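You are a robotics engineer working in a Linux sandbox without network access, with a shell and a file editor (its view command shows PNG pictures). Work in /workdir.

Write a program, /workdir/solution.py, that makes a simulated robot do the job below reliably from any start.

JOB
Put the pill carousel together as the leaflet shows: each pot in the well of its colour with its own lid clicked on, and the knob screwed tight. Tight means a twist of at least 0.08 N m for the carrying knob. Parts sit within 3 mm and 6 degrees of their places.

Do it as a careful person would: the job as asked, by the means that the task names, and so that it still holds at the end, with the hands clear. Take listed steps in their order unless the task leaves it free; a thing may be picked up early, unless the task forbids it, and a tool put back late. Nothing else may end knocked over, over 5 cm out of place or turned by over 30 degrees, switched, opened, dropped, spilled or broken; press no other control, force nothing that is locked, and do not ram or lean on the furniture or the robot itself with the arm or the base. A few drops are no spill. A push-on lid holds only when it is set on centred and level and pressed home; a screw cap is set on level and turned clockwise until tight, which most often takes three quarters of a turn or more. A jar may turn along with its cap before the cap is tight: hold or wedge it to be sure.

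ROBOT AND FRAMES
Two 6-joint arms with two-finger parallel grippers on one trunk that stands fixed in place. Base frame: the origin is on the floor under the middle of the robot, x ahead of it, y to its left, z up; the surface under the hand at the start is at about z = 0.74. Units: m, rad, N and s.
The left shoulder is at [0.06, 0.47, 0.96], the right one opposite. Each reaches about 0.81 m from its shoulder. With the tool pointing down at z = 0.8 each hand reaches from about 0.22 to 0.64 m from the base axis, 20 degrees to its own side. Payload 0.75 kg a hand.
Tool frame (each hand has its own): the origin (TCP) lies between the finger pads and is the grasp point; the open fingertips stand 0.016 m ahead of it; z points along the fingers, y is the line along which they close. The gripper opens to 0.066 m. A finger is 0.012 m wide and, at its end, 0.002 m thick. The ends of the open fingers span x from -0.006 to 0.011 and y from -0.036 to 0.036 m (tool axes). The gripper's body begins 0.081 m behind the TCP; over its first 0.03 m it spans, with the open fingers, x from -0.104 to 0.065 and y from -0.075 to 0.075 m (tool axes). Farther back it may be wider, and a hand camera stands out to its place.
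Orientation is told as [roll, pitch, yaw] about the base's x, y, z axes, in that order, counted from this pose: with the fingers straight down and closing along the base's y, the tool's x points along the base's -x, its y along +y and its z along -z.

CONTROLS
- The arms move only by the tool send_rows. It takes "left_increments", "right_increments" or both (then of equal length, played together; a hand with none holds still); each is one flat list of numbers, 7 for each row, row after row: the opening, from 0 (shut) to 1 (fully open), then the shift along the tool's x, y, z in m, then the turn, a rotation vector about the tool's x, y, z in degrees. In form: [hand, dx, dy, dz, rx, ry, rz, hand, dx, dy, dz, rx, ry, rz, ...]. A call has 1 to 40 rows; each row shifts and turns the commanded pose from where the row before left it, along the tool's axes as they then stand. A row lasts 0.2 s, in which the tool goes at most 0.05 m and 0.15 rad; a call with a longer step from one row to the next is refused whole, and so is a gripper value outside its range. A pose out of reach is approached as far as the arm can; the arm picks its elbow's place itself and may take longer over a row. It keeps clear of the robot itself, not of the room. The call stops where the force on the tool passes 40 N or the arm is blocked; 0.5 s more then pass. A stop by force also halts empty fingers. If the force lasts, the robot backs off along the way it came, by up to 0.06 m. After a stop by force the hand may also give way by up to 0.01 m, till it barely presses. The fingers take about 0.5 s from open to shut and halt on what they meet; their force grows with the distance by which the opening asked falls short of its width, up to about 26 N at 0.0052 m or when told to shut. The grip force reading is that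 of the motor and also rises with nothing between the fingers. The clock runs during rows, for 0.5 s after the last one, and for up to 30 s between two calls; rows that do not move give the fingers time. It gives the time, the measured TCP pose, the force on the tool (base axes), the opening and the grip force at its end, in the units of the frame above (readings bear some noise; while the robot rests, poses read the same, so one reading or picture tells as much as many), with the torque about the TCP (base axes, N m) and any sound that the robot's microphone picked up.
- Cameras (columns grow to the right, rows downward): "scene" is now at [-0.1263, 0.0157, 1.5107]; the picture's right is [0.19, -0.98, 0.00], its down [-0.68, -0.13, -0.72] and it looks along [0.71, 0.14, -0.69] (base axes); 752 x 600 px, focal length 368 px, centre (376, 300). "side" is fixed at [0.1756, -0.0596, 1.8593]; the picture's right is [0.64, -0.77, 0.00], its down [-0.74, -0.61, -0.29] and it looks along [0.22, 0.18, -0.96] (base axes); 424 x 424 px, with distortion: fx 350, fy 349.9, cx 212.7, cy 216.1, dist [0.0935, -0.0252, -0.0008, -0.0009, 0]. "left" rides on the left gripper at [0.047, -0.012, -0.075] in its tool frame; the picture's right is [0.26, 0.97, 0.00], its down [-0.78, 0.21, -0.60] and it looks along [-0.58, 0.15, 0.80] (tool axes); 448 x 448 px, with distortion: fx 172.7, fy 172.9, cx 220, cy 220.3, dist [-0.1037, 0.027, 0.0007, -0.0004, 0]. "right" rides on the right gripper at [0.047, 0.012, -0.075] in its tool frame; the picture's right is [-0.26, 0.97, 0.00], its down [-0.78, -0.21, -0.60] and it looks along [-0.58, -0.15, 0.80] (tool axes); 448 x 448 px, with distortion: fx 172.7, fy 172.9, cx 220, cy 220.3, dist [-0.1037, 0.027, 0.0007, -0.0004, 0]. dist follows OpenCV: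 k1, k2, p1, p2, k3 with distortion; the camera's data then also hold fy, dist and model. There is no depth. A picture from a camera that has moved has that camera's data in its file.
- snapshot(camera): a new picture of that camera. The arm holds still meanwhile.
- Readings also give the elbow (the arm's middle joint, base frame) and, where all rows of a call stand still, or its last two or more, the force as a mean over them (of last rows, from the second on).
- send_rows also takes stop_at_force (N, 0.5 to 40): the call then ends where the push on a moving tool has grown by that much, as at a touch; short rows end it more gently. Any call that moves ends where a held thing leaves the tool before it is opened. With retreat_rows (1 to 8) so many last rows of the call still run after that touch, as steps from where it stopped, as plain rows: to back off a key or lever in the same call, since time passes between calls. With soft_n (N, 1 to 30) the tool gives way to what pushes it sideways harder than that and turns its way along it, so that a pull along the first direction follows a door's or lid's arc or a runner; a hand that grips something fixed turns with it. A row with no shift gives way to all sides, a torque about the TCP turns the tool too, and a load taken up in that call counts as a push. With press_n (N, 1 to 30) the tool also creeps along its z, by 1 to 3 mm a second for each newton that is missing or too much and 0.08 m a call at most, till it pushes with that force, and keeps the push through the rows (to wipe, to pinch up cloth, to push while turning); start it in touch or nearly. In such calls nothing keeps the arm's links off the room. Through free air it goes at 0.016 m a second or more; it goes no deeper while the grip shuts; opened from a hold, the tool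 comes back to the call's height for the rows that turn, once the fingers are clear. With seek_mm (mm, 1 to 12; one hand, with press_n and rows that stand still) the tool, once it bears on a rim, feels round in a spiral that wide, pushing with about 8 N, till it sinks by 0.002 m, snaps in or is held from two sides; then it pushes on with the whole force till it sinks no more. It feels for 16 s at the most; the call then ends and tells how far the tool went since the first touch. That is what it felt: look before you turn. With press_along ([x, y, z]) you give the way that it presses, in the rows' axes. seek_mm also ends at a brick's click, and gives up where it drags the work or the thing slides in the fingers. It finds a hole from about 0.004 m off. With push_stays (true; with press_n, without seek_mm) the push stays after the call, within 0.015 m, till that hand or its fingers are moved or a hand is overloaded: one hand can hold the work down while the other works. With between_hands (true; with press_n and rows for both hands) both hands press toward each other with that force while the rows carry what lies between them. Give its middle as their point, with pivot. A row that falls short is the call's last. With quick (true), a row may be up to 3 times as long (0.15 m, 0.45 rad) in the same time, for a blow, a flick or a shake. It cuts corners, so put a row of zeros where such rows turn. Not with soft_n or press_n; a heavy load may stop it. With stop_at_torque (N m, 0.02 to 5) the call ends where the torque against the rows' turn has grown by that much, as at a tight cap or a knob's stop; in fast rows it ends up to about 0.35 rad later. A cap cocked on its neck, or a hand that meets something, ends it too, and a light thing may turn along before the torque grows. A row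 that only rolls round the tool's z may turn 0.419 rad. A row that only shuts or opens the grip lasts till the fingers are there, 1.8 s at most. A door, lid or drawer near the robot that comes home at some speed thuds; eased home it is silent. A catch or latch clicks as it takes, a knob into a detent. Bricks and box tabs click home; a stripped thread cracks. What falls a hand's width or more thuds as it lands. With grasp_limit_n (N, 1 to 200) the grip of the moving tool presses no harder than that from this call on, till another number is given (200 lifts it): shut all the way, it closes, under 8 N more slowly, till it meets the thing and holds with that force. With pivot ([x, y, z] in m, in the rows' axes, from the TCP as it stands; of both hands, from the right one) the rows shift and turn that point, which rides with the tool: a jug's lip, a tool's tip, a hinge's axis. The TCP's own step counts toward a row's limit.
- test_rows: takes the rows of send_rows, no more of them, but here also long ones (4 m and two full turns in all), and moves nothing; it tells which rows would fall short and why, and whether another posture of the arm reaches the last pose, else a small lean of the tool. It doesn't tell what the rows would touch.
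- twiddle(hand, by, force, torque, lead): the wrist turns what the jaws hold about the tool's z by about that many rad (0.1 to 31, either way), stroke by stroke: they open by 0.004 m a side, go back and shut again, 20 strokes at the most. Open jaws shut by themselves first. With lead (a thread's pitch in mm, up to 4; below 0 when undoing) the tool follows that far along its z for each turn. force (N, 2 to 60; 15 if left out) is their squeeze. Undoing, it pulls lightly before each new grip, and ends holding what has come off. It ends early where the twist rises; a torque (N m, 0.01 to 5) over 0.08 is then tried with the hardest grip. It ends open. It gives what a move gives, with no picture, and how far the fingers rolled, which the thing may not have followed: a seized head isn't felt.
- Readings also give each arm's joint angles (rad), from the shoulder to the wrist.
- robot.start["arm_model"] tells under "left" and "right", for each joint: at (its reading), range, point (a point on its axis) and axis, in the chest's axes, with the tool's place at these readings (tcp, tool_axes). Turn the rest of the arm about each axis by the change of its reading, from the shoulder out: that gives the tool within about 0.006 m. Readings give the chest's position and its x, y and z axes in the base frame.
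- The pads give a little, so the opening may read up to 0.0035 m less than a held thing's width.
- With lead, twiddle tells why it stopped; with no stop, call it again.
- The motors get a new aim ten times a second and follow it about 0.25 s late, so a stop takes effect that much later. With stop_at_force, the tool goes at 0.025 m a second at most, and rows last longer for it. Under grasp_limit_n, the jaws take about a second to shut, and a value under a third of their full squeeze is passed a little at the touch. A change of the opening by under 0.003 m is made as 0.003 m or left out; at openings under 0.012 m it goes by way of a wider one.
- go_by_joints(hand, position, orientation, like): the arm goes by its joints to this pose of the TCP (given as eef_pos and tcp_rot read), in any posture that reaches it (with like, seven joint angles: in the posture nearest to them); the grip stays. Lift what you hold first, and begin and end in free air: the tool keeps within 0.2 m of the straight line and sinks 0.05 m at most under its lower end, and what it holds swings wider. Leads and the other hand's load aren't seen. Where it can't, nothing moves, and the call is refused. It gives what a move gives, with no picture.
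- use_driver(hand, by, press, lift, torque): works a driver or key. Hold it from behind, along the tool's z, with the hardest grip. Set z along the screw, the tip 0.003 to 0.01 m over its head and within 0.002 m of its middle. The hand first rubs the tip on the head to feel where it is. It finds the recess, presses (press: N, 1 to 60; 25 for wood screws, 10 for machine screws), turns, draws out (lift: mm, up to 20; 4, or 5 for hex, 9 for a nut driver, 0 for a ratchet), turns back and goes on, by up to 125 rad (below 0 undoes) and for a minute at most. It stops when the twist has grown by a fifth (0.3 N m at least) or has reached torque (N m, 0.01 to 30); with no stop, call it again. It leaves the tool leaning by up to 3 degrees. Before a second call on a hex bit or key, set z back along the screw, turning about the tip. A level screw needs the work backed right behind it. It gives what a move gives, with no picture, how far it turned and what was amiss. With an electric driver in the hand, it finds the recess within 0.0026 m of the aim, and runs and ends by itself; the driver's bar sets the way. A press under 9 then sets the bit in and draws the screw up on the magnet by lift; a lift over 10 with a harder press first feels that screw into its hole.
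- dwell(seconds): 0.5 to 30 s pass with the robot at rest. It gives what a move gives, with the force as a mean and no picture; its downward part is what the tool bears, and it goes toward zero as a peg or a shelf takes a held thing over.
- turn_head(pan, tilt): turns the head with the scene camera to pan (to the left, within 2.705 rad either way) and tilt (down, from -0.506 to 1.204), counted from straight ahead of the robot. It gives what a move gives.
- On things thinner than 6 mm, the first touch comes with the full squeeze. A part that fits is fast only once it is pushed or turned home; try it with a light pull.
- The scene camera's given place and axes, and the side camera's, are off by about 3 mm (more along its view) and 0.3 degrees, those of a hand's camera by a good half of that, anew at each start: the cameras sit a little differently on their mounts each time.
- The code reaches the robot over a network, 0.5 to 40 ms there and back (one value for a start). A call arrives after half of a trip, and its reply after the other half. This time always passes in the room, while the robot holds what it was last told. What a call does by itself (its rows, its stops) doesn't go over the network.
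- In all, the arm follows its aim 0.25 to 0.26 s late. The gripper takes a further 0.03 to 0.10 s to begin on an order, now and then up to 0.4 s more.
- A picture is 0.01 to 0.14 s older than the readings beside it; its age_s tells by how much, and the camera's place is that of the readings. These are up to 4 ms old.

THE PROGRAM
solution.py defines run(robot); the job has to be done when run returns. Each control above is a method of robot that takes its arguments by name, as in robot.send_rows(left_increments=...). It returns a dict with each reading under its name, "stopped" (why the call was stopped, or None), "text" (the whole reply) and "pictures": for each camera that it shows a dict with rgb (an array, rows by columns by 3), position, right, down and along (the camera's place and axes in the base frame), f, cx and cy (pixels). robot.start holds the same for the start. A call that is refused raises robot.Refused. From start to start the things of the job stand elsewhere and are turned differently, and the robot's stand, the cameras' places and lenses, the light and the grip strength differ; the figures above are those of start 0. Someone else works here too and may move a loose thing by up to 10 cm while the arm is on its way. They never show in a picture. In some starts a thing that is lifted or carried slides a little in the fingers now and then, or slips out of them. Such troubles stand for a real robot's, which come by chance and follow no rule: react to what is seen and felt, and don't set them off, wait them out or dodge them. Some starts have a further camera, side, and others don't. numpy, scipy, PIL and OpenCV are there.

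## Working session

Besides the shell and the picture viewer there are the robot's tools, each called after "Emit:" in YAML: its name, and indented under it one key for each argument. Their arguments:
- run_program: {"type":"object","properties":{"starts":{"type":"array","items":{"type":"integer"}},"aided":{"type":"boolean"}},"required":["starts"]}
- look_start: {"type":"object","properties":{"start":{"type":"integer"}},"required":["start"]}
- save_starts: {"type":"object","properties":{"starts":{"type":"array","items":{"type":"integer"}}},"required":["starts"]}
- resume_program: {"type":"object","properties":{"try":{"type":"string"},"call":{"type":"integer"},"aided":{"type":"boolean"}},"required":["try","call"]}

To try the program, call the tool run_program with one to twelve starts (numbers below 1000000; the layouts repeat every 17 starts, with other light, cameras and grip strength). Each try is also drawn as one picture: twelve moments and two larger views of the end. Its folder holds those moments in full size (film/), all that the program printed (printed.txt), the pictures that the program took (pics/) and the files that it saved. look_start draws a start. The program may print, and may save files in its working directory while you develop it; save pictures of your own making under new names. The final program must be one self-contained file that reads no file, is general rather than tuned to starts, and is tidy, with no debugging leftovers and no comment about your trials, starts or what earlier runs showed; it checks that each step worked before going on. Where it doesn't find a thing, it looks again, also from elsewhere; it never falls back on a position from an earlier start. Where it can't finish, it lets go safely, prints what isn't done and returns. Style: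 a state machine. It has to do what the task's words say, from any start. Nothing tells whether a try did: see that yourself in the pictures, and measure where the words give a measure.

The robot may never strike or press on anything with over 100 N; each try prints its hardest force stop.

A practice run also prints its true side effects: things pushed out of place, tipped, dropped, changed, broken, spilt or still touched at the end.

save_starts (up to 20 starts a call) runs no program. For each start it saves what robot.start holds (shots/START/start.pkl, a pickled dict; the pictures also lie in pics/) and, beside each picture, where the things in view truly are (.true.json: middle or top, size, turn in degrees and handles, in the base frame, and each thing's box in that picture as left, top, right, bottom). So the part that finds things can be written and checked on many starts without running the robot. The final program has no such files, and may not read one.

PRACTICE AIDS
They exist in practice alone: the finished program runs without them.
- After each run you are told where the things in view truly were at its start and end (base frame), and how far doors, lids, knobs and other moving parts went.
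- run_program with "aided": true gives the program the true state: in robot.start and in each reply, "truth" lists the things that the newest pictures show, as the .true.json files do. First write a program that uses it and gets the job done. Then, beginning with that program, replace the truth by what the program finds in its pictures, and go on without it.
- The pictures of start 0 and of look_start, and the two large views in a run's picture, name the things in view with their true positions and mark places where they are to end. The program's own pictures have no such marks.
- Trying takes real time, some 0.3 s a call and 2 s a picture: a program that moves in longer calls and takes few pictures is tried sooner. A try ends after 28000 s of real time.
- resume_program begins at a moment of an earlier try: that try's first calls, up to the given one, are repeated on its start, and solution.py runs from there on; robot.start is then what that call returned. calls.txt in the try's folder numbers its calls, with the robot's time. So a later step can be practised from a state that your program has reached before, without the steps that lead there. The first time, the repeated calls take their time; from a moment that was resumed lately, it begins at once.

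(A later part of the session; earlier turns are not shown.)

```bash
cd /workdir && cat src/c_vision.py src/d_survey.py
```

```text
# ---------------------------------------------------------------- pictures

# Colours as log(red / green), log(blue / green): hue in degrees, least and greatest saturation.
PALETTE = {
    "wood": (-35, 0.45, 0.75), "grey": (130, 0.0, 0.2), "red": (-6, 1.0, 2.6), "orange": (-53, 1.1, 2.6),
    "yellow": (-83, 0.8, 3.0), "green": (-133, 0.7, 2.4), "teal": (181, 0.7, 2.4), "blue": (127, 0.85, 2.2),
    "purple": (57, 0.9, 2.3), "pink": (26, 0.5, 1.5),
}
WOOD = np.array([0.45, -0.31])
GREYS = ("black", "steel", "white", "thread", "mirror")
Fit = namedtuple("Fit", "T quality information")


def sample(image, px):
    grid = np.asarray(px, np.float32).reshape(-1, px.shape[-2], 2)
    rows = [cv2.remap(image, g[..., 0], g[..., 1], cv2.INTER_LINEAR, borderMode=cv2.BORDER_REPLICATE)
            for g in np.array_split(grid, 1 + len(grid) // 30000)]
    return np.concatenate(rows).reshape(px.shape[:-1] + image.shape[2:])


def tints(rgb, cast=np.zeros(2)):
    """Colours as the palette has them: without the camera's cast and its squeezing of bright tones."""
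    rgb = rgb * np.float32(np.exp(-0.36 * np.insert(cast, 1, 0)))
    logs = np.log((rgb + 8) / (320 - rgb.clip(0, 280)))
    return logs[..., ::2] - logs[..., 1:2] - np.float32(cast / 2)


class View:
    """A picture with its camera, and how much each pixel looks like each paint."""

    def __init__(self, picture, T=None):
        u, _, v = np.linalg.svd(np.column_stack([picture["right"], picture["down"], picture["along"]]))
        self.T = pose(u @ v, picture["position"]) if T is None else T
        self.focal = np.array([picture["f"], picture.get("fy", picture["f"])])
        self.centre = np.array([picture["cx"], picture["cy"]])
        self.distortion = np.array(picture.get("dist", np.zeros(5)), float)
        self.rgb = cv2.GaussianBlur(np.asarray(picture["rgb"], np.float32), (0, 0), 0.7)
        self.size = np.array(self.rgb.shape[1::-1])
        self.hidden = np.zeros(self.rgb.shape[:2], np.uint8)
        self.light = np.log(self.rgb + 8).mean(-1)
        self.cast, self.table_light, self.share = np.zeros(2), 4.4, {}

    @property
    def eye(self):
        return self.T[:3, 3]

    def balance(self, cast=None):
        """Take colour cast and brightness from the table top, and sort the pixels by paint."""
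        u, v = self.pixels(MIDDLE[self.sees(MIDDLE)]).astype(int).T
        casts = tints(self.rgb[v, u]) - WOOD
        for spread in (np.inf, 0.25, 0.15):
            wood = length(casts - self.cast) < spread
            if wood.sum() > 100:
                self.cast = np.median(casts[wood], 0)
                self.table_light = np.median(self.light[v, u][wood])
            if cast is not None:
                self.cast = cast
        tint, weights = tints(self.rgb, self.cast), {}
        for paint, (hue, least, most) in PALETTE.items():
            c, s = np.float32(heading(np.radians(hue))[:2])
            along, across = tint[..., 0] * c + tint[..., 1] * s, tint[..., 1] * c - tint[..., 0] * s
            nearest = np.clip(along, least, most)
            weights[paint] = (0.3 + ((along - nearest) / 0.15) ** 2 + (across / (0.1 + 0.1 * nearest)) ** 2) ** -2
        weights["wood"] *= np.exp(-(np.maximum(self.light - self.table_light - 0.35, 0) / 0.12) ** 2)
        total = sum(weights.values())
        self.share = {paint: np.float32(w / total) for paint, w in weights.items()}
        self.share.update({paint: self.share["grey"] for paint in GREYS})
        shade = cv2.morphologyEx(self.light, cv2.MORPH_BLACKHAT, cv2.getStructuringElement(cv2.MORPH_ELLIPSE, (21, 21)))
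        self.share["hole"] = np.clip((shade - 0.08) / 0.3, 0, 1)
        return self

    def pixels(self, points):
        local = apply(inverse(self.T), points)
        x = np.clip(local[..., :2] / np.maximum(local[..., 2:], 1e-3), -3, 3)
        r2, xy = (x * x).sum(-1, keepdims=True), x[..., :1] * x[..., 1:]
        k1, k2, p1, p2, k3 = self.distortion
        bent = x * (1 + r2 * (k1 + r2 * (k2 + r2 * k3))) + 2 * xy * [p1, p2] + (r2 + 2 * x * x) * [p2, p1]
        return self.centre + self.focal * bent

    def rays(self, px):
        K = np.array([[self.focal[0], 0, self.centre[0]], [0, self.focal[1], self.centre[1]], [0, 0, 1]])
        x = cv2.undistortPointsIter(np.asarray(px, float).reshape(-1, 1, 2), K, self.distortion, None, None,
                                    (3, 12, 1e-7))[:, 0]
        rays = np.c_[x, np.ones(len(x))] @ self.T[:3, :3].T
        return rays / length(rays)[:, None]

    def sees(self, points):
        px = self.pixels(points)
        ok = (px > 4).all(-1) & (px < self.size - 5).all(-1) & (apply(inverse(self.T), points)[..., 2] > 0.01)
        u, v = px[ok].astype(int).T
        ok[ok] = self.hidden[v, u] == 0
        return ok

    def shares(self, paints, px):
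        out = np.zeros(px.shape[:-1], np.float32)
        for paint in set(paints):
            out[paints == paint] = sample(self.share[paint], px[paints == paint])
        return out

    def normals(self, points, tangents):
        along = self.pixels(points + 1e-4 * tangents) - self.pixels(points)
        return along[:, ::-1] * [1, -1] / (length(along)[:, None] + 1e-12)

    def gradients(self, points, normals):
        """How far each point's image moves along its normal, in pixels for each metre that it is shifted."""
        px = self.pixels(points)
        return np.stack([((self.pixels(points + d) - px) * normals).sum(1) for d in 1e-5 * np.eye(3)], 1) * 1e5


def first_hit(view, px, bodies):
    """For each pixel the number of the nearest tube that it shows, or -1."""
    rays = view.rays(px)
    nearest, who, number = np.full(len(rays), np.inf), np.full(len(rays), -1), 0
    for T, tubes in bodies:
        eye, d = apply(inverse(T), view.eye), rays @ T[:3, :3]
        a = (d[:, :2] ** 2).sum(1) + 1e-12
        for t in tubes:
            o = eye - (t.x, t.y, 0)
            b, c, hits = d[:, :2] @ o[:2], o[:2] @ o[:2], []
            for z in (t.z0, t.z1):
                far = (z - o[2]) / (d[:, 2] + 1e-12)
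                r2 = c + far * (2 * b + far * a)
                hits.append((far, (r2 < t.r ** 2) & (r2 >= t.bore ** 2)))
            for r, sign in ((t.r, -1), (t.bore, 1)):
                square = b * b - a * (c - r * r)
                far = (sign * np.sqrt(np.maximum(square, 0)) - b) / a
                z = o[2] + far * d[:, 2]
                hits.append((far, (square > 0) & (z > t.z0) & (z < t.z1)))
            for far, ok in hits:
                ok &= (far > 0) & (far < nearest)
                nearest[ok], who[ok] = far[ok], number
            number += 1
    return who


def outline(view, T, tubes, others=()):
    """Points of a body where its paint ends in the picture: places on the body, outward normals, paints."""
    eye, points, tangents, owners = apply(inverse(T), view.eye), [], [], []
    for i, t in enumerate(tubes):
        axis = np.array([t.x, t.y, 0])
        e = eye - axis
        scale = view.focal[0] / length(e - t.z1 * UP)
        if t.paint == "mirror" or t.paint == "hole" and t.r * scale < 4:
            continue
        angles = np.linspace(0, 2 * np.pi, int(np.clip(2 * t.r * scale, 20, 120)), endpoint=False)
        for r, z in itertools.product((t.r, t.bore) if t.bore else (t.r,), (t.z0, t.z1)):
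            points.append(axis + r * heading(angles) + z * UP)
            tangents.append(heading(angles + np.pi / 2))
        count = int((t.z1 - t.z0) * scale / 3)
        if length(e[:2]) > t.r and count:
            heights = t.z0 + (t.z1 - t.z0) * (np.arange(count)[:, None] + 0.5) / count
            for sign in (-1, 1):
                points.append(axis + t.r * heading(bearing(e) + sign * np.arccos(t.r / length(e[:2]))) + heights * UP)
                tangents.append(np.tile(UP, (count, 1)))
        owners += [i] * (sum(map(len, points)) - len(owners))
    points, tangents, owners = np.vstack(points), np.vstack(tangents), np.array(owners)
    seen = view.sees(apply(T, points))
    points, tangents, owners = points[seen], tangents[seen], owners[seen]
    if not len(points):
        return points, points[:, :2], owners
    px, normals = view.pixels(apply(T, points)), view.normals(apply(T, points), tangents @ T[:3, :3].T)
    bodies = [(T, tubes), *others]
    paints = np.array(["grey" if t.paint in GREYS else t.paint for _, ts in bodies for t in ts] + ["none"])
    hits = first_hit(view, np.vstack([px + k * normals for k in (-2, -0.15, 0.15, 2)]), bodies).reshape(4, -1)
    same = paints[hits] == paints[owners]
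    forward = (hits[1] == owners) & same[0] & ~same[2] & ~same[3]
    backward = (hits[2] == owners) & same[3] & ~same[1] & ~same[0]
    normals[backward] *= -1
    keep = forward | backward
    return points[keep], normals[keep], paints[owners[keep]]


def peaks(steps, strength, merit):
    """Along each row the place of the peak of strength that has most merit, and that merit."""
    top = np.zeros(strength.shape, bool)
    top[:, 1:-1] = (strength[:, 1:-1] >= strength[:, :-2]) & (strength[:, 1:-1] > strength[:, 2:])
    merit = merit * top
    rows, k = np.arange(len(merit)), merit.argmax(1).clip(1, len(steps) - 2)
    a, b, c = strength[rows, k - 1], strength[rows, k], strength[rows, k + 1]
    return steps[k] + 0.25 * np.clip((a - c) / np.minimum(a - 2 * b + c, -1e-6), -1, 1), merit[rows, k]


def find_edges(view, px, normals, paints, reach):
    steps = np.arange(-reach - 3, reach + 3.1, 0.5)
    lines = px[:, None] + steps[:, None] * normals[:, None]
    rgb, share = sample(view.rgb, lines), view.shares(paints, lines)
    contrast, steps = length(rgb[:, 7:-5] - rgb[:, 5:-7]), steps[6:-6]
    ends = np.maximum(share[:, 3:-9], share[:, 1:-11]) * (1 - np.minimum(share[:, 9:-3], share[:, 11:-1]))
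    offset, merit = peaks(steps, contrast, ends * contrast / (contrast + 8) * np.exp(-0.5 * (steps / reach) ** 2))
    return px + offset[:, None] * normals, merit > 0.12


def fit(view, guess, tubes, others=(), tilt=1e-4, spin=1e-4, slide=0.01, rise=0.01, search=0):
    """The pose at which a body's outline matches the picture. The four leeways say how far the guess may be off."""
    T, lost = guess.copy(), Fit(guess, 0.0, np.zeros((6, 6)))
    if search:
        points, normals, paints = outline(view, T, tubes, others)
        if len(points) < 8:
            return lost
        steps = np.arange(-search, search + 1, 2)
        shifts = np.array(list(itertools.product(steps, steps)))
        px, out = view.pixels(apply(T, points))[:, None] + shifts, 2.5 * normals[:, None]
        match = (view.shares(paints, px - out) * (1 - view.shares(paints, px + out))).mean(0)
        best = shifts[np.argmax(match * np.exp(-0.15 * (length(shifts) / search) ** 2))]
        middle = apply(T, points).mean(0)
        before, after = view.rays(view.pixels(middle) + np.array([(0, 0), best]))
        T[:3, 3] += (after - before) * length(middle - view.eye)
    prior = np.diag(np.array([tilt, tilt, spin, slide, slide, rise]) ** -2.0)
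    for reach, slack in ((8, 4), (6, 2.5), (4, 1.2), (3, 0.7), (2.5, 0.6)):
        points, normals, paints = outline(view, T, tubes, others)
        if len(points) < 8:
            return lost
        edges, found = find_edges(view, view.pixels(apply(T, points)), normals, paints, reach)
        for _ in range(4):
            world = apply(T, points)
            miss = ((edges - view.pixels(world)) * normals).sum(1)
            gradients = view.gradients(world, normals)
            J = np.c_[np.cross(world - T[:3, 3], gradients), gradients]
            weights = 4 * min(1, 60 / len(points)) * found / (1 + (miss / slack) ** 2)
            drift = np.r_[turn_vector(T[:3, :3] @ guess[:3, :3].T), T[:3, 3] - guess[:3, 3]]
            information = J.T @ (J * weights[:, None])
            step = np.linalg.solve(information + prior, J.T @ (weights * miss) - prior @ drift)
            T = pose(turn(step[:3]) @ T[:3, :3], T[:3, 3] + step[3:])
    return Fit(T, float(np.mean(found & (abs(miss) < 1.2))), information)


# ---------------------------------------------------------------- finding the parts from the head

CELL = 0.004
GRID = np.stack(np.meshgrid(np.arange(0.16, 0.86, CELL), np.arange(-0.8, 0.8, CELL), [TABLE], indexing="ij"), -1)[:, :, 0]
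MIDDLE = GRID[20:126:2, 95:306:2].reshape(-1, 3)  # most of this is bare table top
# Brightness against the table top, as a logarithm: usual value and spread.
BRIGHTNESS = {"foot": (0.5, 0.3), "ring": (-0.45, 0.3), "dish": (0.65, 0.35), "long column": (0.15, 0.6),
              "short column": (0.1, 0.6), "turntable": (0.85, 0.3)}


def cell_of(xy):
    index = np.round((np.asarray(xy)[..., :2] - GRID[0, 0, :2]) / CELL).astype(int)
    return tuple(np.moveaxis(np.clip(index, 0, np.array(GRID.shape[:2]) - 1), -1, 0))


def opened(mask, width):
    """The mask without what is narrower than width."""
    return cv2.morphologyEx(np.uint8(mask), cv2.MORPH_OPEN, np.ones((width, width), np.uint8), borderValue=0)


def table_top(view):
    """Two masks over GRID: the table, and where its bare wood shows."""
    px = view.pixels(GRID)
    wood = (sample(view.share["wood"], px) > 0.5) & view.sees(GRID)
    wood = cv2.morphologyEx(np.uint8(wood), cv2.MORPH_CLOSE, np.ones((3, 3), np.uint8))
    count, labels, stats, _ = cv2.connectedComponentsWithStats(opened(wood, 5))
    broad = opened(labels == 1 + stats[1:, cv2.CC_STAT_AREA].argmax(), 13) if count > 1 else 0 * wood
    beside = np.flatnonzero(broad[GRID[:, 0, 0] < 0.45].any(0))  # the floor behind it may be wood, too
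    if not len(beside):
        raise Setback("the table is not in view")
    broad[:, :beside[0]] = broad[:, beside[-1] + 1:] = 0
    table = cv2.fillConvexPoly(0 * wood, cv2.convexHull(cv2.findNonZero(broad)), 1) > 0
    return table, table & (opened(wood, 3) > 0)


def fixtures(table, bare, tubes):
    """Whatever else stands on the table, as tall posts."""
    covered = cv2.erode(np.uint8(table), np.ones((5, 5), np.uint8)) & ~bare
    for t in tubes:
        covered[length(GRID[..., :2] - (t.x, t.y)) < t.r + 0.01] = 0
    covered = opened(covered | (1 - opened(1 - covered, 7)), 19)
    rim = covered - cv2.erode(covered, np.ones((7, 7), np.uint8))
    return [Tube("", 0.01, 0, TABLE + 0.3, 0, x, y) for x, y, _ in GRID[::3, ::3][rim[::3, ::3] > 0]]


def silhouette(view, spots, r, height, count=24):
    """For upright cylinders at these spots, the pixels round their outlines."""
    angles = np.linspace(0, 2 * np.pi, count, endpoint=False)
    toward = np.arctan2(*(view.eye - spots).T[1::-1])
    z = height * np.clip(0.5 - 1.5 * np.cos(angles), 0, 1)
    return view.pixels(spots[:, None] + r * heading(toward[:, None] + angles) + z[:, None] * UP)


def likeness(view, name):
    """How much each pixel looks like this part."""
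    share = view.share[PARTS[name].paint]
    if name not in BRIGHTNESS:
        return cv2.morphologyEx(share, cv2.MORPH_CLOSE, np.ones((5, 5), np.uint8))
    usual, spread = BRIGHTNESS[name]
    off = np.maximum(abs(view.light - view.table_light - usual) - spread, 0)
    share = share * np.exp(-(off / 0.2) ** 2)
    return np.float32(share + sum(view.share[c] for c in COLOURS) if name == "turntable" else share)


def best_spot(view, name, allowed, claimed):
    """Where the picture looks most like this part standing on the table, and how much."""
    r, height = PARTS[name][1:3]
    height = PLATE if name == "turntable" else height
    like = likeness(view, name) * ~claimed
    spots = GRID[allowed]
    spots = spots[sample(cv2.blur(like, (5, 5)), view.pixels(spots + height / 2 * UP)[:, None])[:, 0] > 0.25]
    if not len(spots):
        return 0.0, None
    inside = sum(weight * sample(like, silhouette(view, spots, share * r, height)).mean(1)
                 for share, weight in ((0.3, 0.2), (0.65, 0.35), (0.85, 0.45)))
    around = silhouette(view, spots, r + 0.007, height)
    wood = sample(view.share["wood"], around).mean(1)
    score = inside * (1 - sample(like, around).mean(1)) * (wood ** 2 if "column" in name else np.minimum(1, 2 * wood))
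    return float(score.max()), spots[score.argmax()]


def turntable_angle(view, spot):
    """The bearing of the first well of a turntable that lies at spot."""
    angles = np.arange(0, 2 * np.pi, 0.04)
    rim = 0.0235 * heading(np.linspace(0, 2 * np.pi, 16, endpoint=False)) + 0.009 * UP
    score = sum(sample(view.share[c], view.pixels(spot + WELL_CIRCLE * heading(angles + i * WELL_STEP)[:, None] + rim)).mean(1)
                for i, c in enumerate(COLOURS))
    return angles[score.argmax()]


def brightness(view, spot):
    return sample(view.light, silhouette(view, spot[None], 0.012, 0.02)).mean()


def find_parts(view, names, allowed, known=()):
    """Poses of those named parts that the picture shows on the table; known tubes are not looked at."""
    claimed, allowed, spots = np.zeros(view.hidden.shape, np.uint8), allowed.copy(), {}

    def claim(tubes):
        for t in tubes:
            px = silhouette(view, np.array([[t.x, t.y, t.z0]]), 1.05 * t.r + 0.002, t.z1 - t.z0)[0]
            cv2.fillConvexPoly(claimed, cv2.convexHull(np.int32(px.round())), 1)
            allowed[length(GRID[..., :2] - (t.x, t.y)) < t.r + 0.006] = False

    claim(known)
    for widest, narrowest in itertools.pairwise((1, 0.05, 0.015, 0)):
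        best = {name: best_spot(view, name, allowed, claimed > 0) for name in names if narrowest < PARTS[name].r <= widest}
        while best:
            name = max(best, key=lambda n: best[n][0])
            score, spot = best.pop(name)
            if score < 0.3:
                break
            spots[name] = spot
            claim(moved(shape(name), spot))
            for other, (_, there) in best.items():
                if there is not None and length(there - spot) < PARTS[name].r + PARTS[other].r + 0.04:
                    best[other] = best_spot(view, other, allowed, claimed > 0)
    for pot, lid in ((c + " pot", c + " lid") for c in COLOURS):
        if pot in spots and lid in spots and brightness(view, spots[pot]) > brightness(view, spots[lid]):
            spots[pot], spots[lid] = spots[lid], spots[pot]
    found = {}
    for name, spot in spots.items():
        T = pose(about_z(turntable_angle(view, spot) if name == "turntable" else 0), spot)
        found[name] = fit(view, T, shape(name), spin=0.05 if name == "turntable" else 1e-4, slide=0.005, rise=1e-5).T
    return found
```

```bash
cd /workdir && cat src/e_arm.py src/f_calib.py src/g_room.py
```

```text
# ---------------------------------------------------------------- the arms

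SHOULDER = {"left": np.array([0.06, 0.47, 0.96]), "right": np.array([0.06, -0.47, 0.96])}
UPPER_ARM, BEND, FOREARM, HAND = np.hypot(0.3, 0.06), np.arctan2(0.06, 0.3), 0.3, 0.1997
JOINT_RANGE = np.array([(-2.6, 2.6), (-1.7, 1.215), (0.6, 2.9), (-2.0, 2.0), (0.2, 2.1), (-2.9, 2.9)])
STIFFNESS = np.array([150.0, 250.0, 200.0, 40.0, 40.0, 10.0])  # N m / rad
OPEN, TIP, PAD = 0.066, 0.016, 0.003  # the widest gap; the fingertips' z and the pads' x in the tool frame
# The left hand as its own camera sees it: one finger's corners, and four edges of the open fingers.
FINGER = 1e-3 * np.array([(-2, -1, 17), (9, -1, 17), (-2, 3, 17), (9, 3, 17), (-24, 4, -56), (33, -1, -53), (33, 12, -53),
                          (25, 26, -50), (18, 18, -22), (-24, 26, -56), (14, 45, -66), (-12, 45, -66)])
FINGER_EDGES = 1e-3 * np.array([[(-1.1, -32.6, 16.7), (-26.8, -40.3, -35.3)], [(17.5, -45.8, -20.3), (8.3, -35.1, 16.7)],
                                [(-22.8, 39.8, -35.3), (-2.8, 33.8, 16.7)], [(7.5, 36.3, 16.7), (16.1, 50.5, -20.3)]])
CAMERA = np.array([0.047, -0.0125, -0.0745])


def tool_pose(side, q):
    column = about_z(q[0])
    forearm = column @ about_y(q[1] + q[2])
    R = forearm @ about_z(q[3]) @ about_y(q[4]) @ about_z(q[5])
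    elbow = SHOULDER[side] + column @ about_y(q[1] + BEND)[:, 2] * UPPER_ARM
    return pose(R, elbow + forearm[:, 2] * FOREARM + R[:, 2] * HAND)


def joint_angles(side, T):
    """The elbow-up posture for a pose; a stretched arm if it is too far."""
    wrist = T[:3, 3] - T[:3, 2] * HAND - SHOULDER[side]
    far, out = length(wrist), length(wrist[:2])
    upper = np.arctan2(out, wrist[2]) - np.arccos(min(1, (UPPER_ARM ** 2 + far ** 2 - FOREARM ** 2) / (2 * UPPER_ARM * far)))
    fore = np.arctan2(out - UPPER_ARM * np.sin(upper), wrist[2] - UPPER_ARM * np.cos(upper))
    M = (about_z(bearing(wrist)) @ about_y(fore)).T @ T[:3, :3]
    return np.array([bearing(wrist), upper - BEND, fore - upper + BEND, np.arctan2(M[1, 2], M[0, 2]),
                     np.arccos(np.clip(M[2, 2], -1, 1)), np.arctan2(M[2, 1], -M[2, 0])])


def difference(A, B):
    """The shift and the turn that take pose A to pose B."""
    return np.r_[B[:3, 3] - A[:3, 3], turn_vector(B[:3, :3] @ A[:3, :3].T)]


def jacobian(side, q):
    T = tool_pose(side, q)
    return np.column_stack([difference(T, tool_pose(side, q + step)) for step in 1e-6 * np.eye(6)]) * 1e6


def lag(q, way):
    """How far each joint stays behind its command, by weight and friction, when it turns the given way."""
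    lean = (about_y(q[1] + q[2]) @ about_z(q[3]) @ about_y(q[4]))[0, 2]
    lever = 1.5 * UPPER_ARM * np.sin(q[1] + BEND) + FOREARM * np.sin(q[1] + q[2]) + 0.15 * lean
    sag, friction = np.array([[0, -33 * lever, -7, 0, -0.5 - 9 * lean, 0], [2.7, 4 + 16 * lever, 10, 2.5, 5, 3]])
    return 1e-3 * (sag + friction * way)


def eased(count):
    return 0.5 - 0.5 * np.cos(np.pi * np.arange(1, count + 1) / count)


class Arm:
    """One arm. Poses are true ones: the joints' readings with their measured offsets added."""

    def __init__(self, robot, side):
        self.robot, self.side = robot, side
        self.mirror = np.array([1, 1 if side == "left" else -1, 1])
        self.offsets, self.way, self.trim = np.zeros(6), np.zeros(6), np.zeros((3, 6))
        self.snaps = 0
        self.read(robot.start)
        self.opening, self.aim, self.cast = OPEN, self.angles, None
        self.mount = inverse(self.T) @ View(robot.start["pictures"][side]).T
        self.mount[:3, 3] = CAMERA * self.mirror

    def read(self, reply):
        R = Rotation.from_euler("xyz", reply[self.side + "_tcp_rot"]).as_matrix() @ FINGERS_DOWN
        self.angles = joint_angles(self.side, pose(R, reply[self.side + "_eef_pos"]))
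        self.gap, self.force = reply[self.side + "_finger_gap"], np.array(reply[self.side + "_wrist_force"])
        self.twist, self.reply = reply[self.side + "_moment"][2], reply
        self.snaps += "snap" in reply.get("text", "")

    @property
    def q(self):
        return self.angles + self.offsets

    @property
    def T(self):
        return tool_pose(self.side, self.q)

    def reaches(self, T):
        q = joint_angles(self.side, T) - self.offsets
        return bool(np.all((q > JOINT_RANGE[:, 0]) & (q < JOINT_RANGE[:, 1])))

    def regain(self):
        """Give the arm a known command again, where it stands, after a call that was cut short."""
        self.way = np.zeros(6)
        self.aim = self.angles + lag(self.q, self.way)
        T = tool_pose(self.side, self.aim)
        try:
            self.read(self.robot.go_by_joints(
                hand=self.side, position=T[:3, 3].tolist(), like=list(self.reply[self.side + "_joint angles"]),
                orientation=Rotation.from_matrix(T[:3, :3] @ FINGERS_DOWN).as_euler("xyz").tolist()))
        except self.robot.Refused:
            self.aim = self.angles

    def play(self, aims, **options):
        """Send joint commands, one to a row; too long a step is cut into several rows."""
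        rows, last = [], tool_pose(self.side, self.aim)
        for aim in aims:
            T, rolling = tool_pose(self.side, aim), np.array_equal(aim[:5], self.aim[:5])
            step = difference(last, T)
            count = 1 + int(max(length(step[:3]) / 0.048, length(step[3:]) / (0.41 if rolling else 0.145)))
            for goal in [between(last, T, (k + 1) / count) for k in range(count)]:
                step = inverse(last) @ goal
                rows.append([self.opening / OPEN, *step[:3, 3], *np.degrees(turn_vector(step[:3, :3]))])
                last = goal
            self.aim = aim
        for k in range(0, len(rows), 40):
            self.read(self.robot.send_rows(**{self.side + "_increments": np.ravel(rows[k:k + 40]).tolist()}, **options))
            why = self.reply["stopped"] or "out of reach" in self.reply["text"] and "out of reach"
            if why:
                self.regain()
                raise Stopped(f"the {self.side} arm: {why}")

    def follow(self, path, push=None, free=True, friction=0.9):
        """Go through these joint angles. A push is a force to put on what the hand meets."""
        aims, aim, last, moving = [], self.aim, self.q, np.full(6, push is not None or not free)
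        for q in path:
            turning = abs(q - last) > 0.0012
            self.way, last = np.where(turning, np.sign(q - last), self.way), np.where(turning, q, last)
            moving |= turning
            which = (self.way.astype(int) + 1, np.arange(6))
            aim = np.where(moving, q - self.offsets + lag(q, friction * self.way) + self.trim[which], aim)
            aims.append(aim if push is None else aim + jacobian(self.side, q)[:3].T @ push / STIFFNESS)
        self.play(aims + aims[-1:])
        if free and push is None:
            self.trim[which] = np.clip(self.trim[which] + 0.35 * moving * (path[-1] - self.q), -0.008, 0.008)

    def line(self, A, B, step):
        """Joint angles along a straight way that starts and ends gently."""
        change = difference(A, B)
        count = 1 + int(np.pi / 2 * max(length(change[:3]) / step, length(change[3:]) / (4 * step)))
        return [joint_angles(self.side, between(A, B, share)) for share in eased(count)]

    def arc(self, A, B):
        """Joint angles along the way on which all joints turn evenly."""
        a, b = joint_angles(self.side, A), joint_angles(self.side, B)
        change = difference(A, B)
        count = 1 + int(np.pi / 2 * max(length(change[:3]) / 0.04, length(change[3:]) / 0.14, abs(b - a).max() / 0.2))
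        return [a + share * (b - a) for share in eased(count)]

    def move(self, T, step=0.015, **options):
        self.follow(self.line(self.T, T, step), **options)

    def settle(self, T, within, height=0.0012):
        """Close in on a pose; the wrist, which is the finest, takes up the last bit sideways."""
        weights, allowed = np.array([1, 1, 0, 0.01, 0.01, 0.03]), np.array([within, within, height, 0.012, 0.012, 0.02])
        for _ in range(4):
            miss = difference(self.T, T)
            if np.all(abs(miss) < allowed):
                return
            J = jacobian(self.side, self.q)[:, 3:]
            wrist = np.linalg.lstsq(J * weights[:, None], miss * weights, rcond=None)[0]
            enough = np.all(abs(miss - J @ wrist) < 0.9 * allowed)
            self.follow([self.q + np.r_[0, 0, 0, wrist] if enough else joint_angles(self.side, T)], friction=0.7)

    def press(self, force):
        """Bear straight down with this force. Each joint is given the torque that takes, so the hand does not wander."""
        torque = jacobian(self.side, self.q)[:3].T @ -UP * force
        self.way = np.sign(torque) * (abs(torque) > 0.02 * force)
        start, goal = self.aim, self.angles + lag(self.q, self.way) + torque / STIFFNESS
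        self.play([start + share * (goal - start) for share in eased(4)] + [goal])

    def seek(self):
        """Feel round for the way in, pressing lightly."""
        down = jacobian(self.side, self.angles)[:3] @ np.linalg.solve(jacobian(self.side, self.q), np.r_[-UP, 0, 0, 0])
        along = down @ tool_pose(self.side, self.aim)[:3, :3] / length(down)
        self.read(self.robot.send_rows(**{self.side + "_increments": [self.opening / OPEN, 0, 0, 0, 0, 0, 0] * 3},
                                       press_n=3, press_along=along.tolist(), seek_mm=5))
        self.regain()

    def roll(self, q, end, step, **options):
        """Roll the hand to the angle end, with the other joints at q. Rolling shakes off their friction."""
        self.way, rest = np.zeros(6), (q - self.offsets + lag(q, 0) + self.trim[1])[:5]
        angles = np.linspace(self.aim[5], end, 2 + int(abs(end - self.aim[5]) / step))
        self.play([np.r_[rest, angle] for angle in angles], **options)

    def grip(self, gap):
        self.opening = min(gap, OPEN)
        try:
            self.play([self.aim] * 3)
        except Stopped:  # the hand was under strain, and is at ease now
            self.play([self.aim] * 3)

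    def look(self):
        """A picture from the hand, with the fingers left out of it."""
        view = View(self.robot.snapshot(camera=self.side)["pictures"][self.side], self.T @ self.mount)
        for sign in (-1, 1):
            corners = apply(inverse(self.mount), (FINGER + (0, self.gap / 2, 0)) * (1, sign, 1))
            hull = cv2.convexHull(np.float32(corners[:, :2] / np.maximum(corners[:, 2:], 0.004)))[:, 0]
            rim = np.linspace(hull, np.roll(hull, -1, 0), 12, axis=1).reshape(-1, 2).clip(-1.7, 1.7)
            cv2.fillPoly(view.hidden, [np.int32(view.pixels(apply(view.T, np.c_[rim, np.ones(len(rim))])).round())], 1)
        view.hidden[385:] = 1
        view.hidden = cv2.dilate(view.hidden, np.ones((9, 9), np.uint8))
        return view.balance(self.cast)
# ---------------------------------------------------------------- calibration


def place_hand_camera(arm, views):
    """Correct where the camera sits on its hand, from the edges of the open fingers in its pictures."""
    ends = FINGER_EDGES[:, ::arm.mirror[1]] * arm.mirror
    points = np.linspace(ends[:, 0], ends[:, 1], 25, axis=1).reshape(-1, 3)
    tangents = np.repeat(ends[:, 1] - ends[:, 0], 25, 0) * 20
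    for reach in (10, 5, 3):
        rows, offsets = [], []
        for view in views:
            view.T = arm.mount
            normals, steps = view.normals(points, tangents), np.arange(-reach - 2, reach + 2.1, 0.5)
            light = sample(view.light, view.pixels(points)[:, None] + steps[:, None] * normals[:, None])
            offset, merit = peaks(steps[4:-4], np.exp(light[:, 6:-2]) - np.exp(light[:, 2:-6]),
                                  (light[:, 8:] - light[:, :-8]) * np.exp(-0.3 * (steps[4:-4] / reach) ** 2))
            rows.append(-view.gradients(points, normals)[merit > 0.15])
            offsets.append(offset[merit > 0.15])
        rows, offsets = np.vstack(rows), np.concatenate(offsets)
        shift = least_squares(lambda d: np.r_[rows @ d - offsets, 100 * d], np.zeros(3), loss="cauchy", f_scale=reach / 4).x
        arm.mount = shifted(arm.mount, shift)


def calibrate(head, shots, at):
    """Make all pictures agree on where the parts lie, by the arms' joint offsets and the head camera's place.

    Each shot is an arm, its joint readings and its picture."""
    names, given = list(at), head.T
    views, part = [head] + [view for _, _, view in shots], {"left": slice(0, 6), "right": slice(6, 12)}
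    leeway = np.r_[np.full(12, 0.04), np.full(3, 0.008), np.full(3, 0.006), np.full(2 * len(names), 0.05)]
    start = x = np.r_[np.zeros(18), np.ravel([at[name][:2, 3] for name in names])]

    def cameras(x):
        return np.array([pose(turn(x[12:15]) @ given[:3, :3], given[:3, 3] + x[15:18])]
                        + [tool_pose(arm.side, angles + x[part[arm.side]]) @ arm.mount for arm, angles, _ in shots])

    def spots(x):
        return np.c_[x[18:].reshape(-1, 2), np.full(len(names), TABLE)]

    def misses(x):
        T = cameras(x)[camera]
        local = np.einsum("nji,nj->ni", T[:, :3, :3], spots(x)[thing] - T[:, :3, 3])
        return np.r_[2 * np.arcsinh(np.einsum("nij,nj->ni", weight, local - seen).ravel() / 2), (x - start) / leeway]

    for search in (40, 12, 0):
        sightings = []
        for (i, (view, T)), (j, name) in itertools.product(enumerate(zip(views, cameras(x))), enumerate(names)):
            view.T = T
            if not view.sees(at[name][None, :3, 3])[0]:
                continue
            found = fit(view, at[name], shape(name), spin=0.1, slide=0.03, rise=0.03, search=search if i else 0)
            if found.quality > 0.6:
                ray = found.T[:3, 3] - view.eye
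                spread = (np.linalg.inv(found.information[3:, 3:] + 100 * np.eye(3)) + 0.02 ** 2 * np.outer(ray, ray)
                          + (0.0003 ** 2 + (0.001 * length(ray)) ** 2) * np.eye(3))
                sightings.append((i, j, ray @ T[:3, :3], np.linalg.inv(np.linalg.cholesky(spread)) @ T[:3, :3]))
        if len(sightings) < 10:
            raise Setback("too few parts were seen to measure the arms by")
        camera, thing, seen, weight = map(np.array, zip(*sightings))
        x = least_squares(misses, x, x_scale=leeway, max_nfev=40).x
        for name, spot in zip(names, spots(x)):
            at[name] = pose(at[name][:3, :3], spot)
    head.T = cameras(x)[0]
    for arm, _, _ in shots:
        arm.offsets = x[part[arm.side]]
# ---------------------------------------------------------------- room for the hand

PLATFORM = Tube("", 1000, 0, 0.838, 0, 0.18 - 1000, 0)  # the robot's own stand, whose front edge is straight


def block(x, y, z, step=0.012):
    """Points that fill a box."""
    return np.array(list(itertools.product(*(np.linspace(a, b, 2 + int((b - a) / step)) for a, b in (x, y, z)))))


def finger_points():
    """One finger, from its pad outward."""
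    back = np.linspace(0, 0.072, 13)
    near, far = np.interp(back, (0, 0.072), (0.01, 0.033)), np.interp(back, (0, 0.072), (-0.003, -0.024))
    thick = np.interp(back, (0, 0.045, 0.072), (0.0025, 0.022, 0.03))
    return np.vstack([np.c_[x, y, TIP - back] for x in (near, (near + far) / 2, far) for y in (0 * thick, thick)])


BODY = np.vstack([block((-0.025, 0.025), (-0.076, 0.076), (-0.09, -0.07), 0.011),
                  block((-0.11, -0.035), (-0.03, 0.03), (-0.13, -0.085), 0.016),
                  block((0.04, 0.066), (-0.024, 0.024), (-0.09, -0.068)),
                  block((-0.035, 0.035), (-0.035, 0.035), (-0.23, -0.1), 0.024)])
FINGER_POINTS = finger_points()
FOREARM_POINTS = block((0.035, 0.035), (-0.03, 0.03), (-0.24, 0), 0.03)


def hand_points(gap):
    finger = FINGER_POINTS + (0, gap / 2, 0)
    return np.vstack([finger, finger * (1, -1, 1), BODY])


def arm_points(side, q, hand):
    """Where the points of the hand and the forearm's underside are at these joint angles."""
    T = tool_pose(side, q)
    forearm = pose(about_z(q[0]) @ about_y(q[1] + q[2]), apply(T, (0, 0, -HAND)))
    return np.vstack([apply(T, hand), apply(forearm, FOREARM_POINTS)])


def posts(tubes):
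    return np.array([(t.x, t.y, t.r, t.z1) for t in tubes])


def clearance(points, obstacles):
    """The least distance from these points to the posts, which reach down to the floor."""
    points = points[points[:, 2] < obstacles[:, 3].max() + 0.04]
    low, high = points.min(0, initial=9) - 0.04, points.max(0, initial=-9) + 0.04
    x, y, r, top = obstacles[(obstacles[:, 3] > low[2])
                             & np.all((obstacles[:, :2] + obstacles[:, 2:3] > low[:2])
                                      & (obstacles[:, :2] - obstacles[:, 2:3] < high[:2]), 1)].T
    beside = np.hypot(points[:, :1] - x, points[:, 1:2] - y) - r
    return float(np.maximum(beside, points[:, 2:] - top).min(initial=0.04))


def hold(part, spot, yaw, lean):
    """The tool's pose when it holds a part whose base is at spot."""
    R = aimed(yaw, lean)
    height = part.grip_z + 0.006 * abs(np.sin(lean)) + 0.002 * np.cos(lean)
    return pose(R, spot + height * UP - R @ (0 if part == PARTS["knob"] else PAD, 0, TIP - 0.002))


def around(side, out, inward, z, lean=0.0, twist=0.0):
    """A tool pose told from a shoulder: how far out, and how far round toward the other arm."""
    sign = 1 if side == "right" else -1
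    return pose(aimed(sign * (inward + twist), lean), SHOULDER[side] * (1, 1, 0) + out * heading(sign * inward) + z * UP)


def raised(arm, T, z):
    """T lifted to the height z, and drawn in toward the shoulder if the arm needs that."""
    T = shifted(T, max(0, z - T[2, 3]) * UP)
    while joint_angles(arm.side, T)[2] - arm.offsets[2] < JOINT_RANGE[2, 0]:
        T = shifted(T, -0.004 * heading(bearing(T[:3, 3] - SHOULDER[arm.side])))
    return T
```

```bash
cd /workdir && cat src/h_bench.py; cat src/dev.py exp/full.py
```

```text
# ---------------------------------------------------------------- what is on the table, and the ways to reach it

LEANS = np.arange(-2, 11) / 10
TWISTS = np.arange(-1.5, 1.55, 0.15)
Stance = namedtuple("Stance", "cost arm yaw lean")


def best(stances):
    return min(filter(None, stances), key=lambda s: s.cost, default=None)


def wide(part):
    """The gap with which the fingers come down round a part."""
    return min(OPEN, 2 * part.grip_r + 0.018)


def narrow(part):
    """The gap with which they leave it among its neighbours."""
    return min(OPEN, 2 * part.grip_r + 0.005)


class Layout:
    """The loose parts' poses, the parts fitted so far, and planning among them."""

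    def __init__(self, arms):
        self.arms = arms
        self.at, self.fitted, self.fixtures, self.table = {}, ["foot"], [], None
        self.shunned = []  # tool poses at which a grip has failed
        self.drags = 0

    @property
    def centre(self):
        return self.at["foot"][:3, 3]

    def carousel(self, but=None):
        return [t for name in self.fitted if name != but for t in moved(shape(name, loose=False), seat(name))]

    def spindle(self):
        """The free length of the spindle, as a handle on the foot."""
        top = max(seat(name)[2] + PARTS[name].height for name in self.fitted)
        return Part("steel", SPINDLE, SPINDLE_TIP, SPINDLE, max(PARTS["foot"].grip_z, top + 0.003))

    def tubes(self, but=()):
        return [t for name, T in self.at.items() if name not in but
                for t in placed(self.carousel() if name == "foot" else shape(name), T)]

    def obstacles(self, but=()):
        return posts(self.tubes(but) + self.fixtures + [PLATFORM])

    def stance(self, arm, part, spot, lean, obstacles, yaw=None, gap=None):
        """The best way for an arm to hold a part at spot with this lean, if there is one."""
        ahead, hand, found = bearing(spot - SHOULDER[arm.side]), hand_points(gap or wide(part)), None
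        for twist in sorted(TWISTS, key=abs) if yaw is None else [wrapped(yaw - ahead)]:
            cost = 0.5 * twist ** 2 + 2 * (lean - 0.2) ** 2
            if found and found.cost < cost:
                break
            T = hold(part, spot, ahead + twist, lean)
            if not arm.reaches(T) or any(length(difference(T, bad) * (15, 15, 15, 1, 1, 1)) < 0.22 for bad in self.shunned):
                continue
            q = joint_angles(arm.side, T)
            points = arm_points(arm.side, q, hand)
            room = min(clearance(points, obstacles), points[2 * len(FINGER_POINTS):, 2].min() - TABLE)
            if room > 0.0015:
                cost += (0.004 / room) ** 2 + (0.15 / q[4]) ** 2 + (0.4 / (q[2] - BEND)) ** 4
                found = best([found, Stance(cost, arm, ahead + twist, lean)])
        return found

    def to_pick(self, arm, name, lean):
        return self.stance(arm, PARTS[name], self.at[name][:3, 3], lean, self.obstacles(but=[name]))

    def at_well(self, arm, part, offset, lean, angle=0.0):
        """The stance at a place on the turntable, facing the spindle, were it turned on by angle."""
        T = swung(self.at["foot"], self.centre, angle)
        others = [t for t in placed(self.carousel(), T) if length((t.x, t.y) - apply(T, offset)[:2]) > 0.001]
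        obstacles = posts(others + self.tubes(but=["foot"]) + self.fixtures + [PLATFORM])
        spot = apply(T, offset)
        stance = self.stance(arm, part, spot, lean, obstacles, bearing(self.centre - spot), narrow(part))
        if stance and arm.reaches(hold(part, spot + 0.045 * UP, stance.yaw, lean)):
            return stance

    def facing(self, arm, name):
        """By how much the turntable has to turn to have this part's well toward the arm."""
        return wrapped(bearing(SHOULDER[arm.side] - self.centre) - bearing(self.at["foot"][:3, :3] @ seat(name)))

    def to_fit(self, arm, name, lean):
        """The stance for fitting a part, if need be after the turntable is turned."""
        if name not in STACK:
            return self.at_well(arm, PARTS[name], seat(name), lean, self.facing(arm, name))
        if name != "knob" or lean == 0:
            return self.stance(arm, PARTS[name], self.centre + (SPINDLE_TIP + 0.015) * UP, lean, self.obstacles(but=[name]))

    def wanted_turn(self, arm, name, lean):
        """By how much the turntable must turn before this pot or lid can be fitted."""
        now, ideal = self.at_well(arm, PARTS[name], seat(name), lean), self.to_fit(arm, name, lean)
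        if now and now.cost < ideal.cost + 0.4:
            return 0.0
        ahead = self.facing(arm, name) + 0.3  # leaves room to turn on to the next well in the same grip
        then = self.at_well(arm, PARTS[name], seat(name), lean, ahead)
        return wrapped(ahead if then and then.cost < ideal.cost + 0.3 else ahead - 0.3)

    def to_swing(self, arm, part, offset, lean, angle):
        """The stance from which an arm can take what stands at a well through this angle."""
        stances = list(itertools.takewhile(bool, (self.at_well(arm, part, offset, lean, k * angle) for k in (0, 1, 0.5))))
        if len(stances) == 3:
            T = hold(part, apply(self.at["foot"], offset), stances[0].yaw, lean)
            if all(arm.reaches(swung(T, self.centre, k * angle)) for k in np.linspace(0, 1, 14)):
                return stances[0]._replace(cost=sum(s.cost for s in stances))

    def to_dial(self, angle):
        """The way to turn the turntable by angle or by most of it: the stance, what is gripped, where, and how far."""
        for share in np.arange(1, 0.1, -0.15):
            ways = {}
            for colour, arm, lean in itertools.product(COLOURS, self.arms, LEANS):
                top = next((name for name in (colour + " lid", colour + " pot") if name in self.fitted), None)
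                part, offset = PARTS[top] if top else WELL, seat(top or colour + " pot")
                stance = self.to_swing(arm, part, offset, lean, share * angle)
                if stance and stance.cost < 12:
                    ways[stance.cost] = stance, part, offset, share * angle
            if ways:
                return ways[min(ways)]
        raise Setback("no hand can turn the turntable")

    def to_retake(self, name):
        """The stance for gripping a lid or the knob where it sits."""
        if name == "knob":
            return best(self.stance(arm, PARTS[name], self.centre + seat(name), 0, self.obstacles(but=["foot"]))
                        for arm in self.arms)
        return best(self.at_well(arm, PARTS[name], seat(name), lean) for arm, lean in itertools.product(self.arms, LEANS))

    def to_drag(self, spot):
        obstacles = self.obstacles(but=["foot"])
        return best(self.stance(arm, self.spindle(), spot, lean, obstacles)
                    and self.stance(arm, self.spindle(), self.centre, lean, obstacles)
                    for arm, lean in itertools.product(self.arms, LEANS))

    def direct(self, name):
        """The best stance for picking a part up so that it can be fitted in the same grip."""
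        ways = []
        for arm, lean in itertools.product(self.arms, LEANS):
            pick = self.to_pick(arm, name, lean)
            put = pick and self.to_fit(arm, name, lean)
            ways.append(put and pick._replace(cost=pick.cost + put.cost))
        return best(ways)

    def handy(self, name, spot, site):
        """Whether a part at spot can still be picked up with the pots and lids on a carousel that stands at site."""
        later = [other for other in self.at if list(PARTS).index(other) > list(PARTS).index(name)]
        built = STACK[:STACK.index(name)] if name in STACK else STACK[:3]
        tubes = [t for under in built for t in moved(shape(under), site + seat(under))]
        if name not in STACK[:3]:
            tubes.append(Tube("", 0.093, 0, TABLE + seat("red lid")[2] + PARTS["red lid"].height, 0, *site[:2]))
        obstacles = posts(tubes + self.tubes(but=self.at.keys() - later) + self.fixtures + [PLATFORM])
        stances = (self.stance(arm, PARTS[name], spot, lean, obstacles) for lean in LEANS for arm in self.arms)
        return any(stance and stance.cost < 3 for stance in stances)

    def to_park(self, arm, name, lean, site=None, anywhere=False):
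        """A free spot on the table where this arm can set a part down, and the stance there.

        Unless anywhere will do, the part can be fitted from there at once, or when the foot has been brought to site."""
        part, was = PARTS[name], self.at.pop(name, None)
        obstacles = self.obstacles()
        track = [Tube("", 0.11, 0, 0, 0, x, y) for x, y, _ in np.linspace(self.centre, self.centre if site is None else site, 6)]
        taken = np.vstack([obstacles, posts(track)])
        margin = int((part.r + 0.025) / CELL)
        inside = cv2.erode(np.uint8(self.table), np.ones((2 * margin + 1,) * 2, np.uint8), borderValue=0) > 0
        spots = GRID[::3, ::3][inside[::3, ::3]]
        room = (length(spots[:, None, :2] - taken[:, :2]) - taken[:, 2]).min(1) - part.r
        out = length((spots - SHOULDER[arm.side])[:, :2])
        cost = (0.012 / np.maximum(room, 1e-3)) ** 2 + 3 * length(spots - self.centre) + 10 * np.maximum(out - 0.58, 0)
        found, trials = None, 0
        for k in [k for k in np.argsort(cost) if room[k] > 0.012 and out[k] < 0.75][:400]:
            self.at[name], stance = pose(p=spots[k]), self.stance(arm, part, spots[k], lean, obstacles)
            if not stance or stance.cost > 3 or trials > 40:
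                continue
            trials += 1
            if anywhere or (self.direct(name) if site is None else self.handy(name, spots[k], site)):
                found = spots[k], stance
                break
        self.at.pop(name, None)
        if was is not None:
            self.at[name] = was
        return found

    def to_shift(self, name, site=None):
        """The stance for picking a part up in order to park it."""
        picks = filter(None, (self.to_pick(arm, name, lean) for arm in self.arms for lean in LEANS))
        return next((s for s in sorted(picks, key=lambda s: s.cost) if self.to_park(s.arm, name, s.lean, site)), None)

    def foot_place(self):
        """Where the foot should stand so that both arms can work at it, and the parts that are in its way."""
        spots = np.vstack([self.centre, GRID[::2, ::2][self.table[::2, ::2]]])
        ways = spots - self.centre
        ease = 0.008 * (length(ways) == 0)
        left, right = (length((spots - SHOULDER[side])[:, :2]) - ease for side in SHOULDER)
        fixed = posts(self.fixtures + [PLATFORM])
        room = (length(spots[:, None, :2] - fixed[:, :2]) - fixed[:, 2]).min(1) + ease
        fine = (left < 0.562) & (right < 0.72) & (room > 0.14) & (spots[:, 0] + ease > GRID[self.table][:, 0].min() + 0.11)
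        if not fine.any():
            raise Setback("there is no place for the foot that both arms reach")
        cost = np.where(fine, 4 * length(ways) + 20 * np.maximum(right - 0.68, 0), np.inf)
        cost += (0.3 + 0.5 * self.drags + 40 * np.maximum(left - 0.555, 0)) * (ease == 0)
        blocks, sweep = {}, max(PARTS[name].r for name in self.fitted)
        for name in self.at.keys() - {"foot"}:
            p, r = self.at[name][:3, 3], PARTS[name].r + 0.008
            along = np.clip(ways @ (p - self.centre) / (length(ways) ** 2 + 1e-12), 0, 1)
            blocks[name] = (along > 0) & (length(self.centre + along[:, None] * ways - p) < sweep + r)
            if name not in STACK[:3] and "turntable" not in self.fitted:
                blocks[name] |= length(spots - p) + ease / 2 < PARTS["turntable"].r + r
            cost += blocks[name] * (3 if name == "turntable" else 1)
        k = 0 if fine[0] and "turntable" in self.fitted else cost.argmin()
        return spots[k], [name for name in PARTS if name in blocks and blocks[name][k]]
# ---- DEV ONLY
import pickle, time, traceback
np.set_printoptions(suppress=True, linewidth=220, precision=2)
LOG = []
_out = open("dev.txt", "w")
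def say(*a):
    print("[%.1f]" % _now[0], *a, file=_out, flush=True)
_now = [0.0]; CAP = 1500; _t0 = time.time()
def note(tag, **k): LOG.append((tag, k))
class Tap:
    def __init__(s, robot):
        s._r = robot; s.start = robot.start; s.Refused = robot.Refused; s.truth = {}
        LOG.append(("start", dict(reply=robot.start))); s._take(robot.start)
    def _take(s, r):
        if "t" in r: _now[0] = r["t"]
        tr = r.get("truth") or []
        for t in (tr.get("things", []) if isinstance(tr, dict) else tr): s.truth[t["name"]] = t
    def __getattr__(s, name):
        f = getattr(s._r, name)
        def call(**k):
            if _now[0] > CAP or len(LOG) > 2500 or time.time() - _t0 > 4800: raise RuntimeError("dev cap")
            r = f(**k); LOG.append((name, dict(args=k, reply=r))); s._take(r)
            extra = [l for l in r["text"].split("\n") if l and not l.startswith(("t:", "left_", "right_", "chest", "head pan", "left joints", "right joints"))]
            if name != "snapshot" and (extra or r.get("stopped")): say("   >>", name, r.get("stopped"), extra)
            return r
        return call
_tap = [None]
def truth_of(name):
    n = {"foot": "carousel foot", "ring": "glide ring", "turntable": "carousel turntable", "dish": "dose dish"}.get(name, name.replace(" pot", " pill pot").replace(" lid", " pot lid"))
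    t = _tap[0].truth.get(n)
    return "T%s/%s/%s" % (t["centre"], t["tilt"], t["yaw"]) if t else ""
def dev_run(robot, body):
    tap = _tap[0] = Tap(robot)
    try: body(tap)
    except Exception:
        say(traceback.format_exc()); print(traceback.format_exc()[-600:])
    finally:
        pickle.dump(LOG, open("log.pkl", "wb"))
def dump_state(b, tag):
    import copy
    d = {k: v for k, v in b.__dict__.items() if k not in ("robot", "arms", "hand", "measured_by")}
    d["arms"] = [{k: v for k, v in a.__dict__.items() if k not in ("robot", "reply")} for a in b.arms]
    d["fixtures"] = [tuple(t) for t in d["fixtures"]]
    d["hand"] = b.arms.index(b.hand) if getattr(b, "hand", None) else None
    n = len([1 for t, k in LOG if "args" in k]) + _base[0]
    pickle.dump(d, open(f"state_{n:04d}.pkl", "wb")); say("STATE", n, tag)
_base = [0]
def load_state(b, path):
    d = pickle.load(open(path, "rb")); _base[0] = int(path[-8:-4])
    for a, s in zip(b.arms, d.pop("arms")): a.__dict__.update(s)
    h = d.pop("hand"); b.hand = None if h is None else b.arms[h]
    b.__dict__.update(d); b.fixtures = [Tube(*t) for t in b.fixtures]
def resumed(robot, path):
    job = Job.__new__(Job); b = job.bench = Bench.__new__(Bench); b.robot = robot
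    b.arms = [Arm.__new__(Arm), Arm.__new__(Arm)]
    load_state(b, path)
    for a in b.arms: a.robot = robot; a.reply = robot.start
    job.measured, job.setbacks, job.failed_fits, job.steps = True, 0, 0, 0; job.tidied_for = b.centre if len(b.fitted) > 1 else np.zeros(3); b.knob = None
    job.name = job.stance = job.site = job.turning = job.errand = None
    job.start = job.plan
    return job
def run(robot): dev_run(robot, lambda r: Job(r).run())
```

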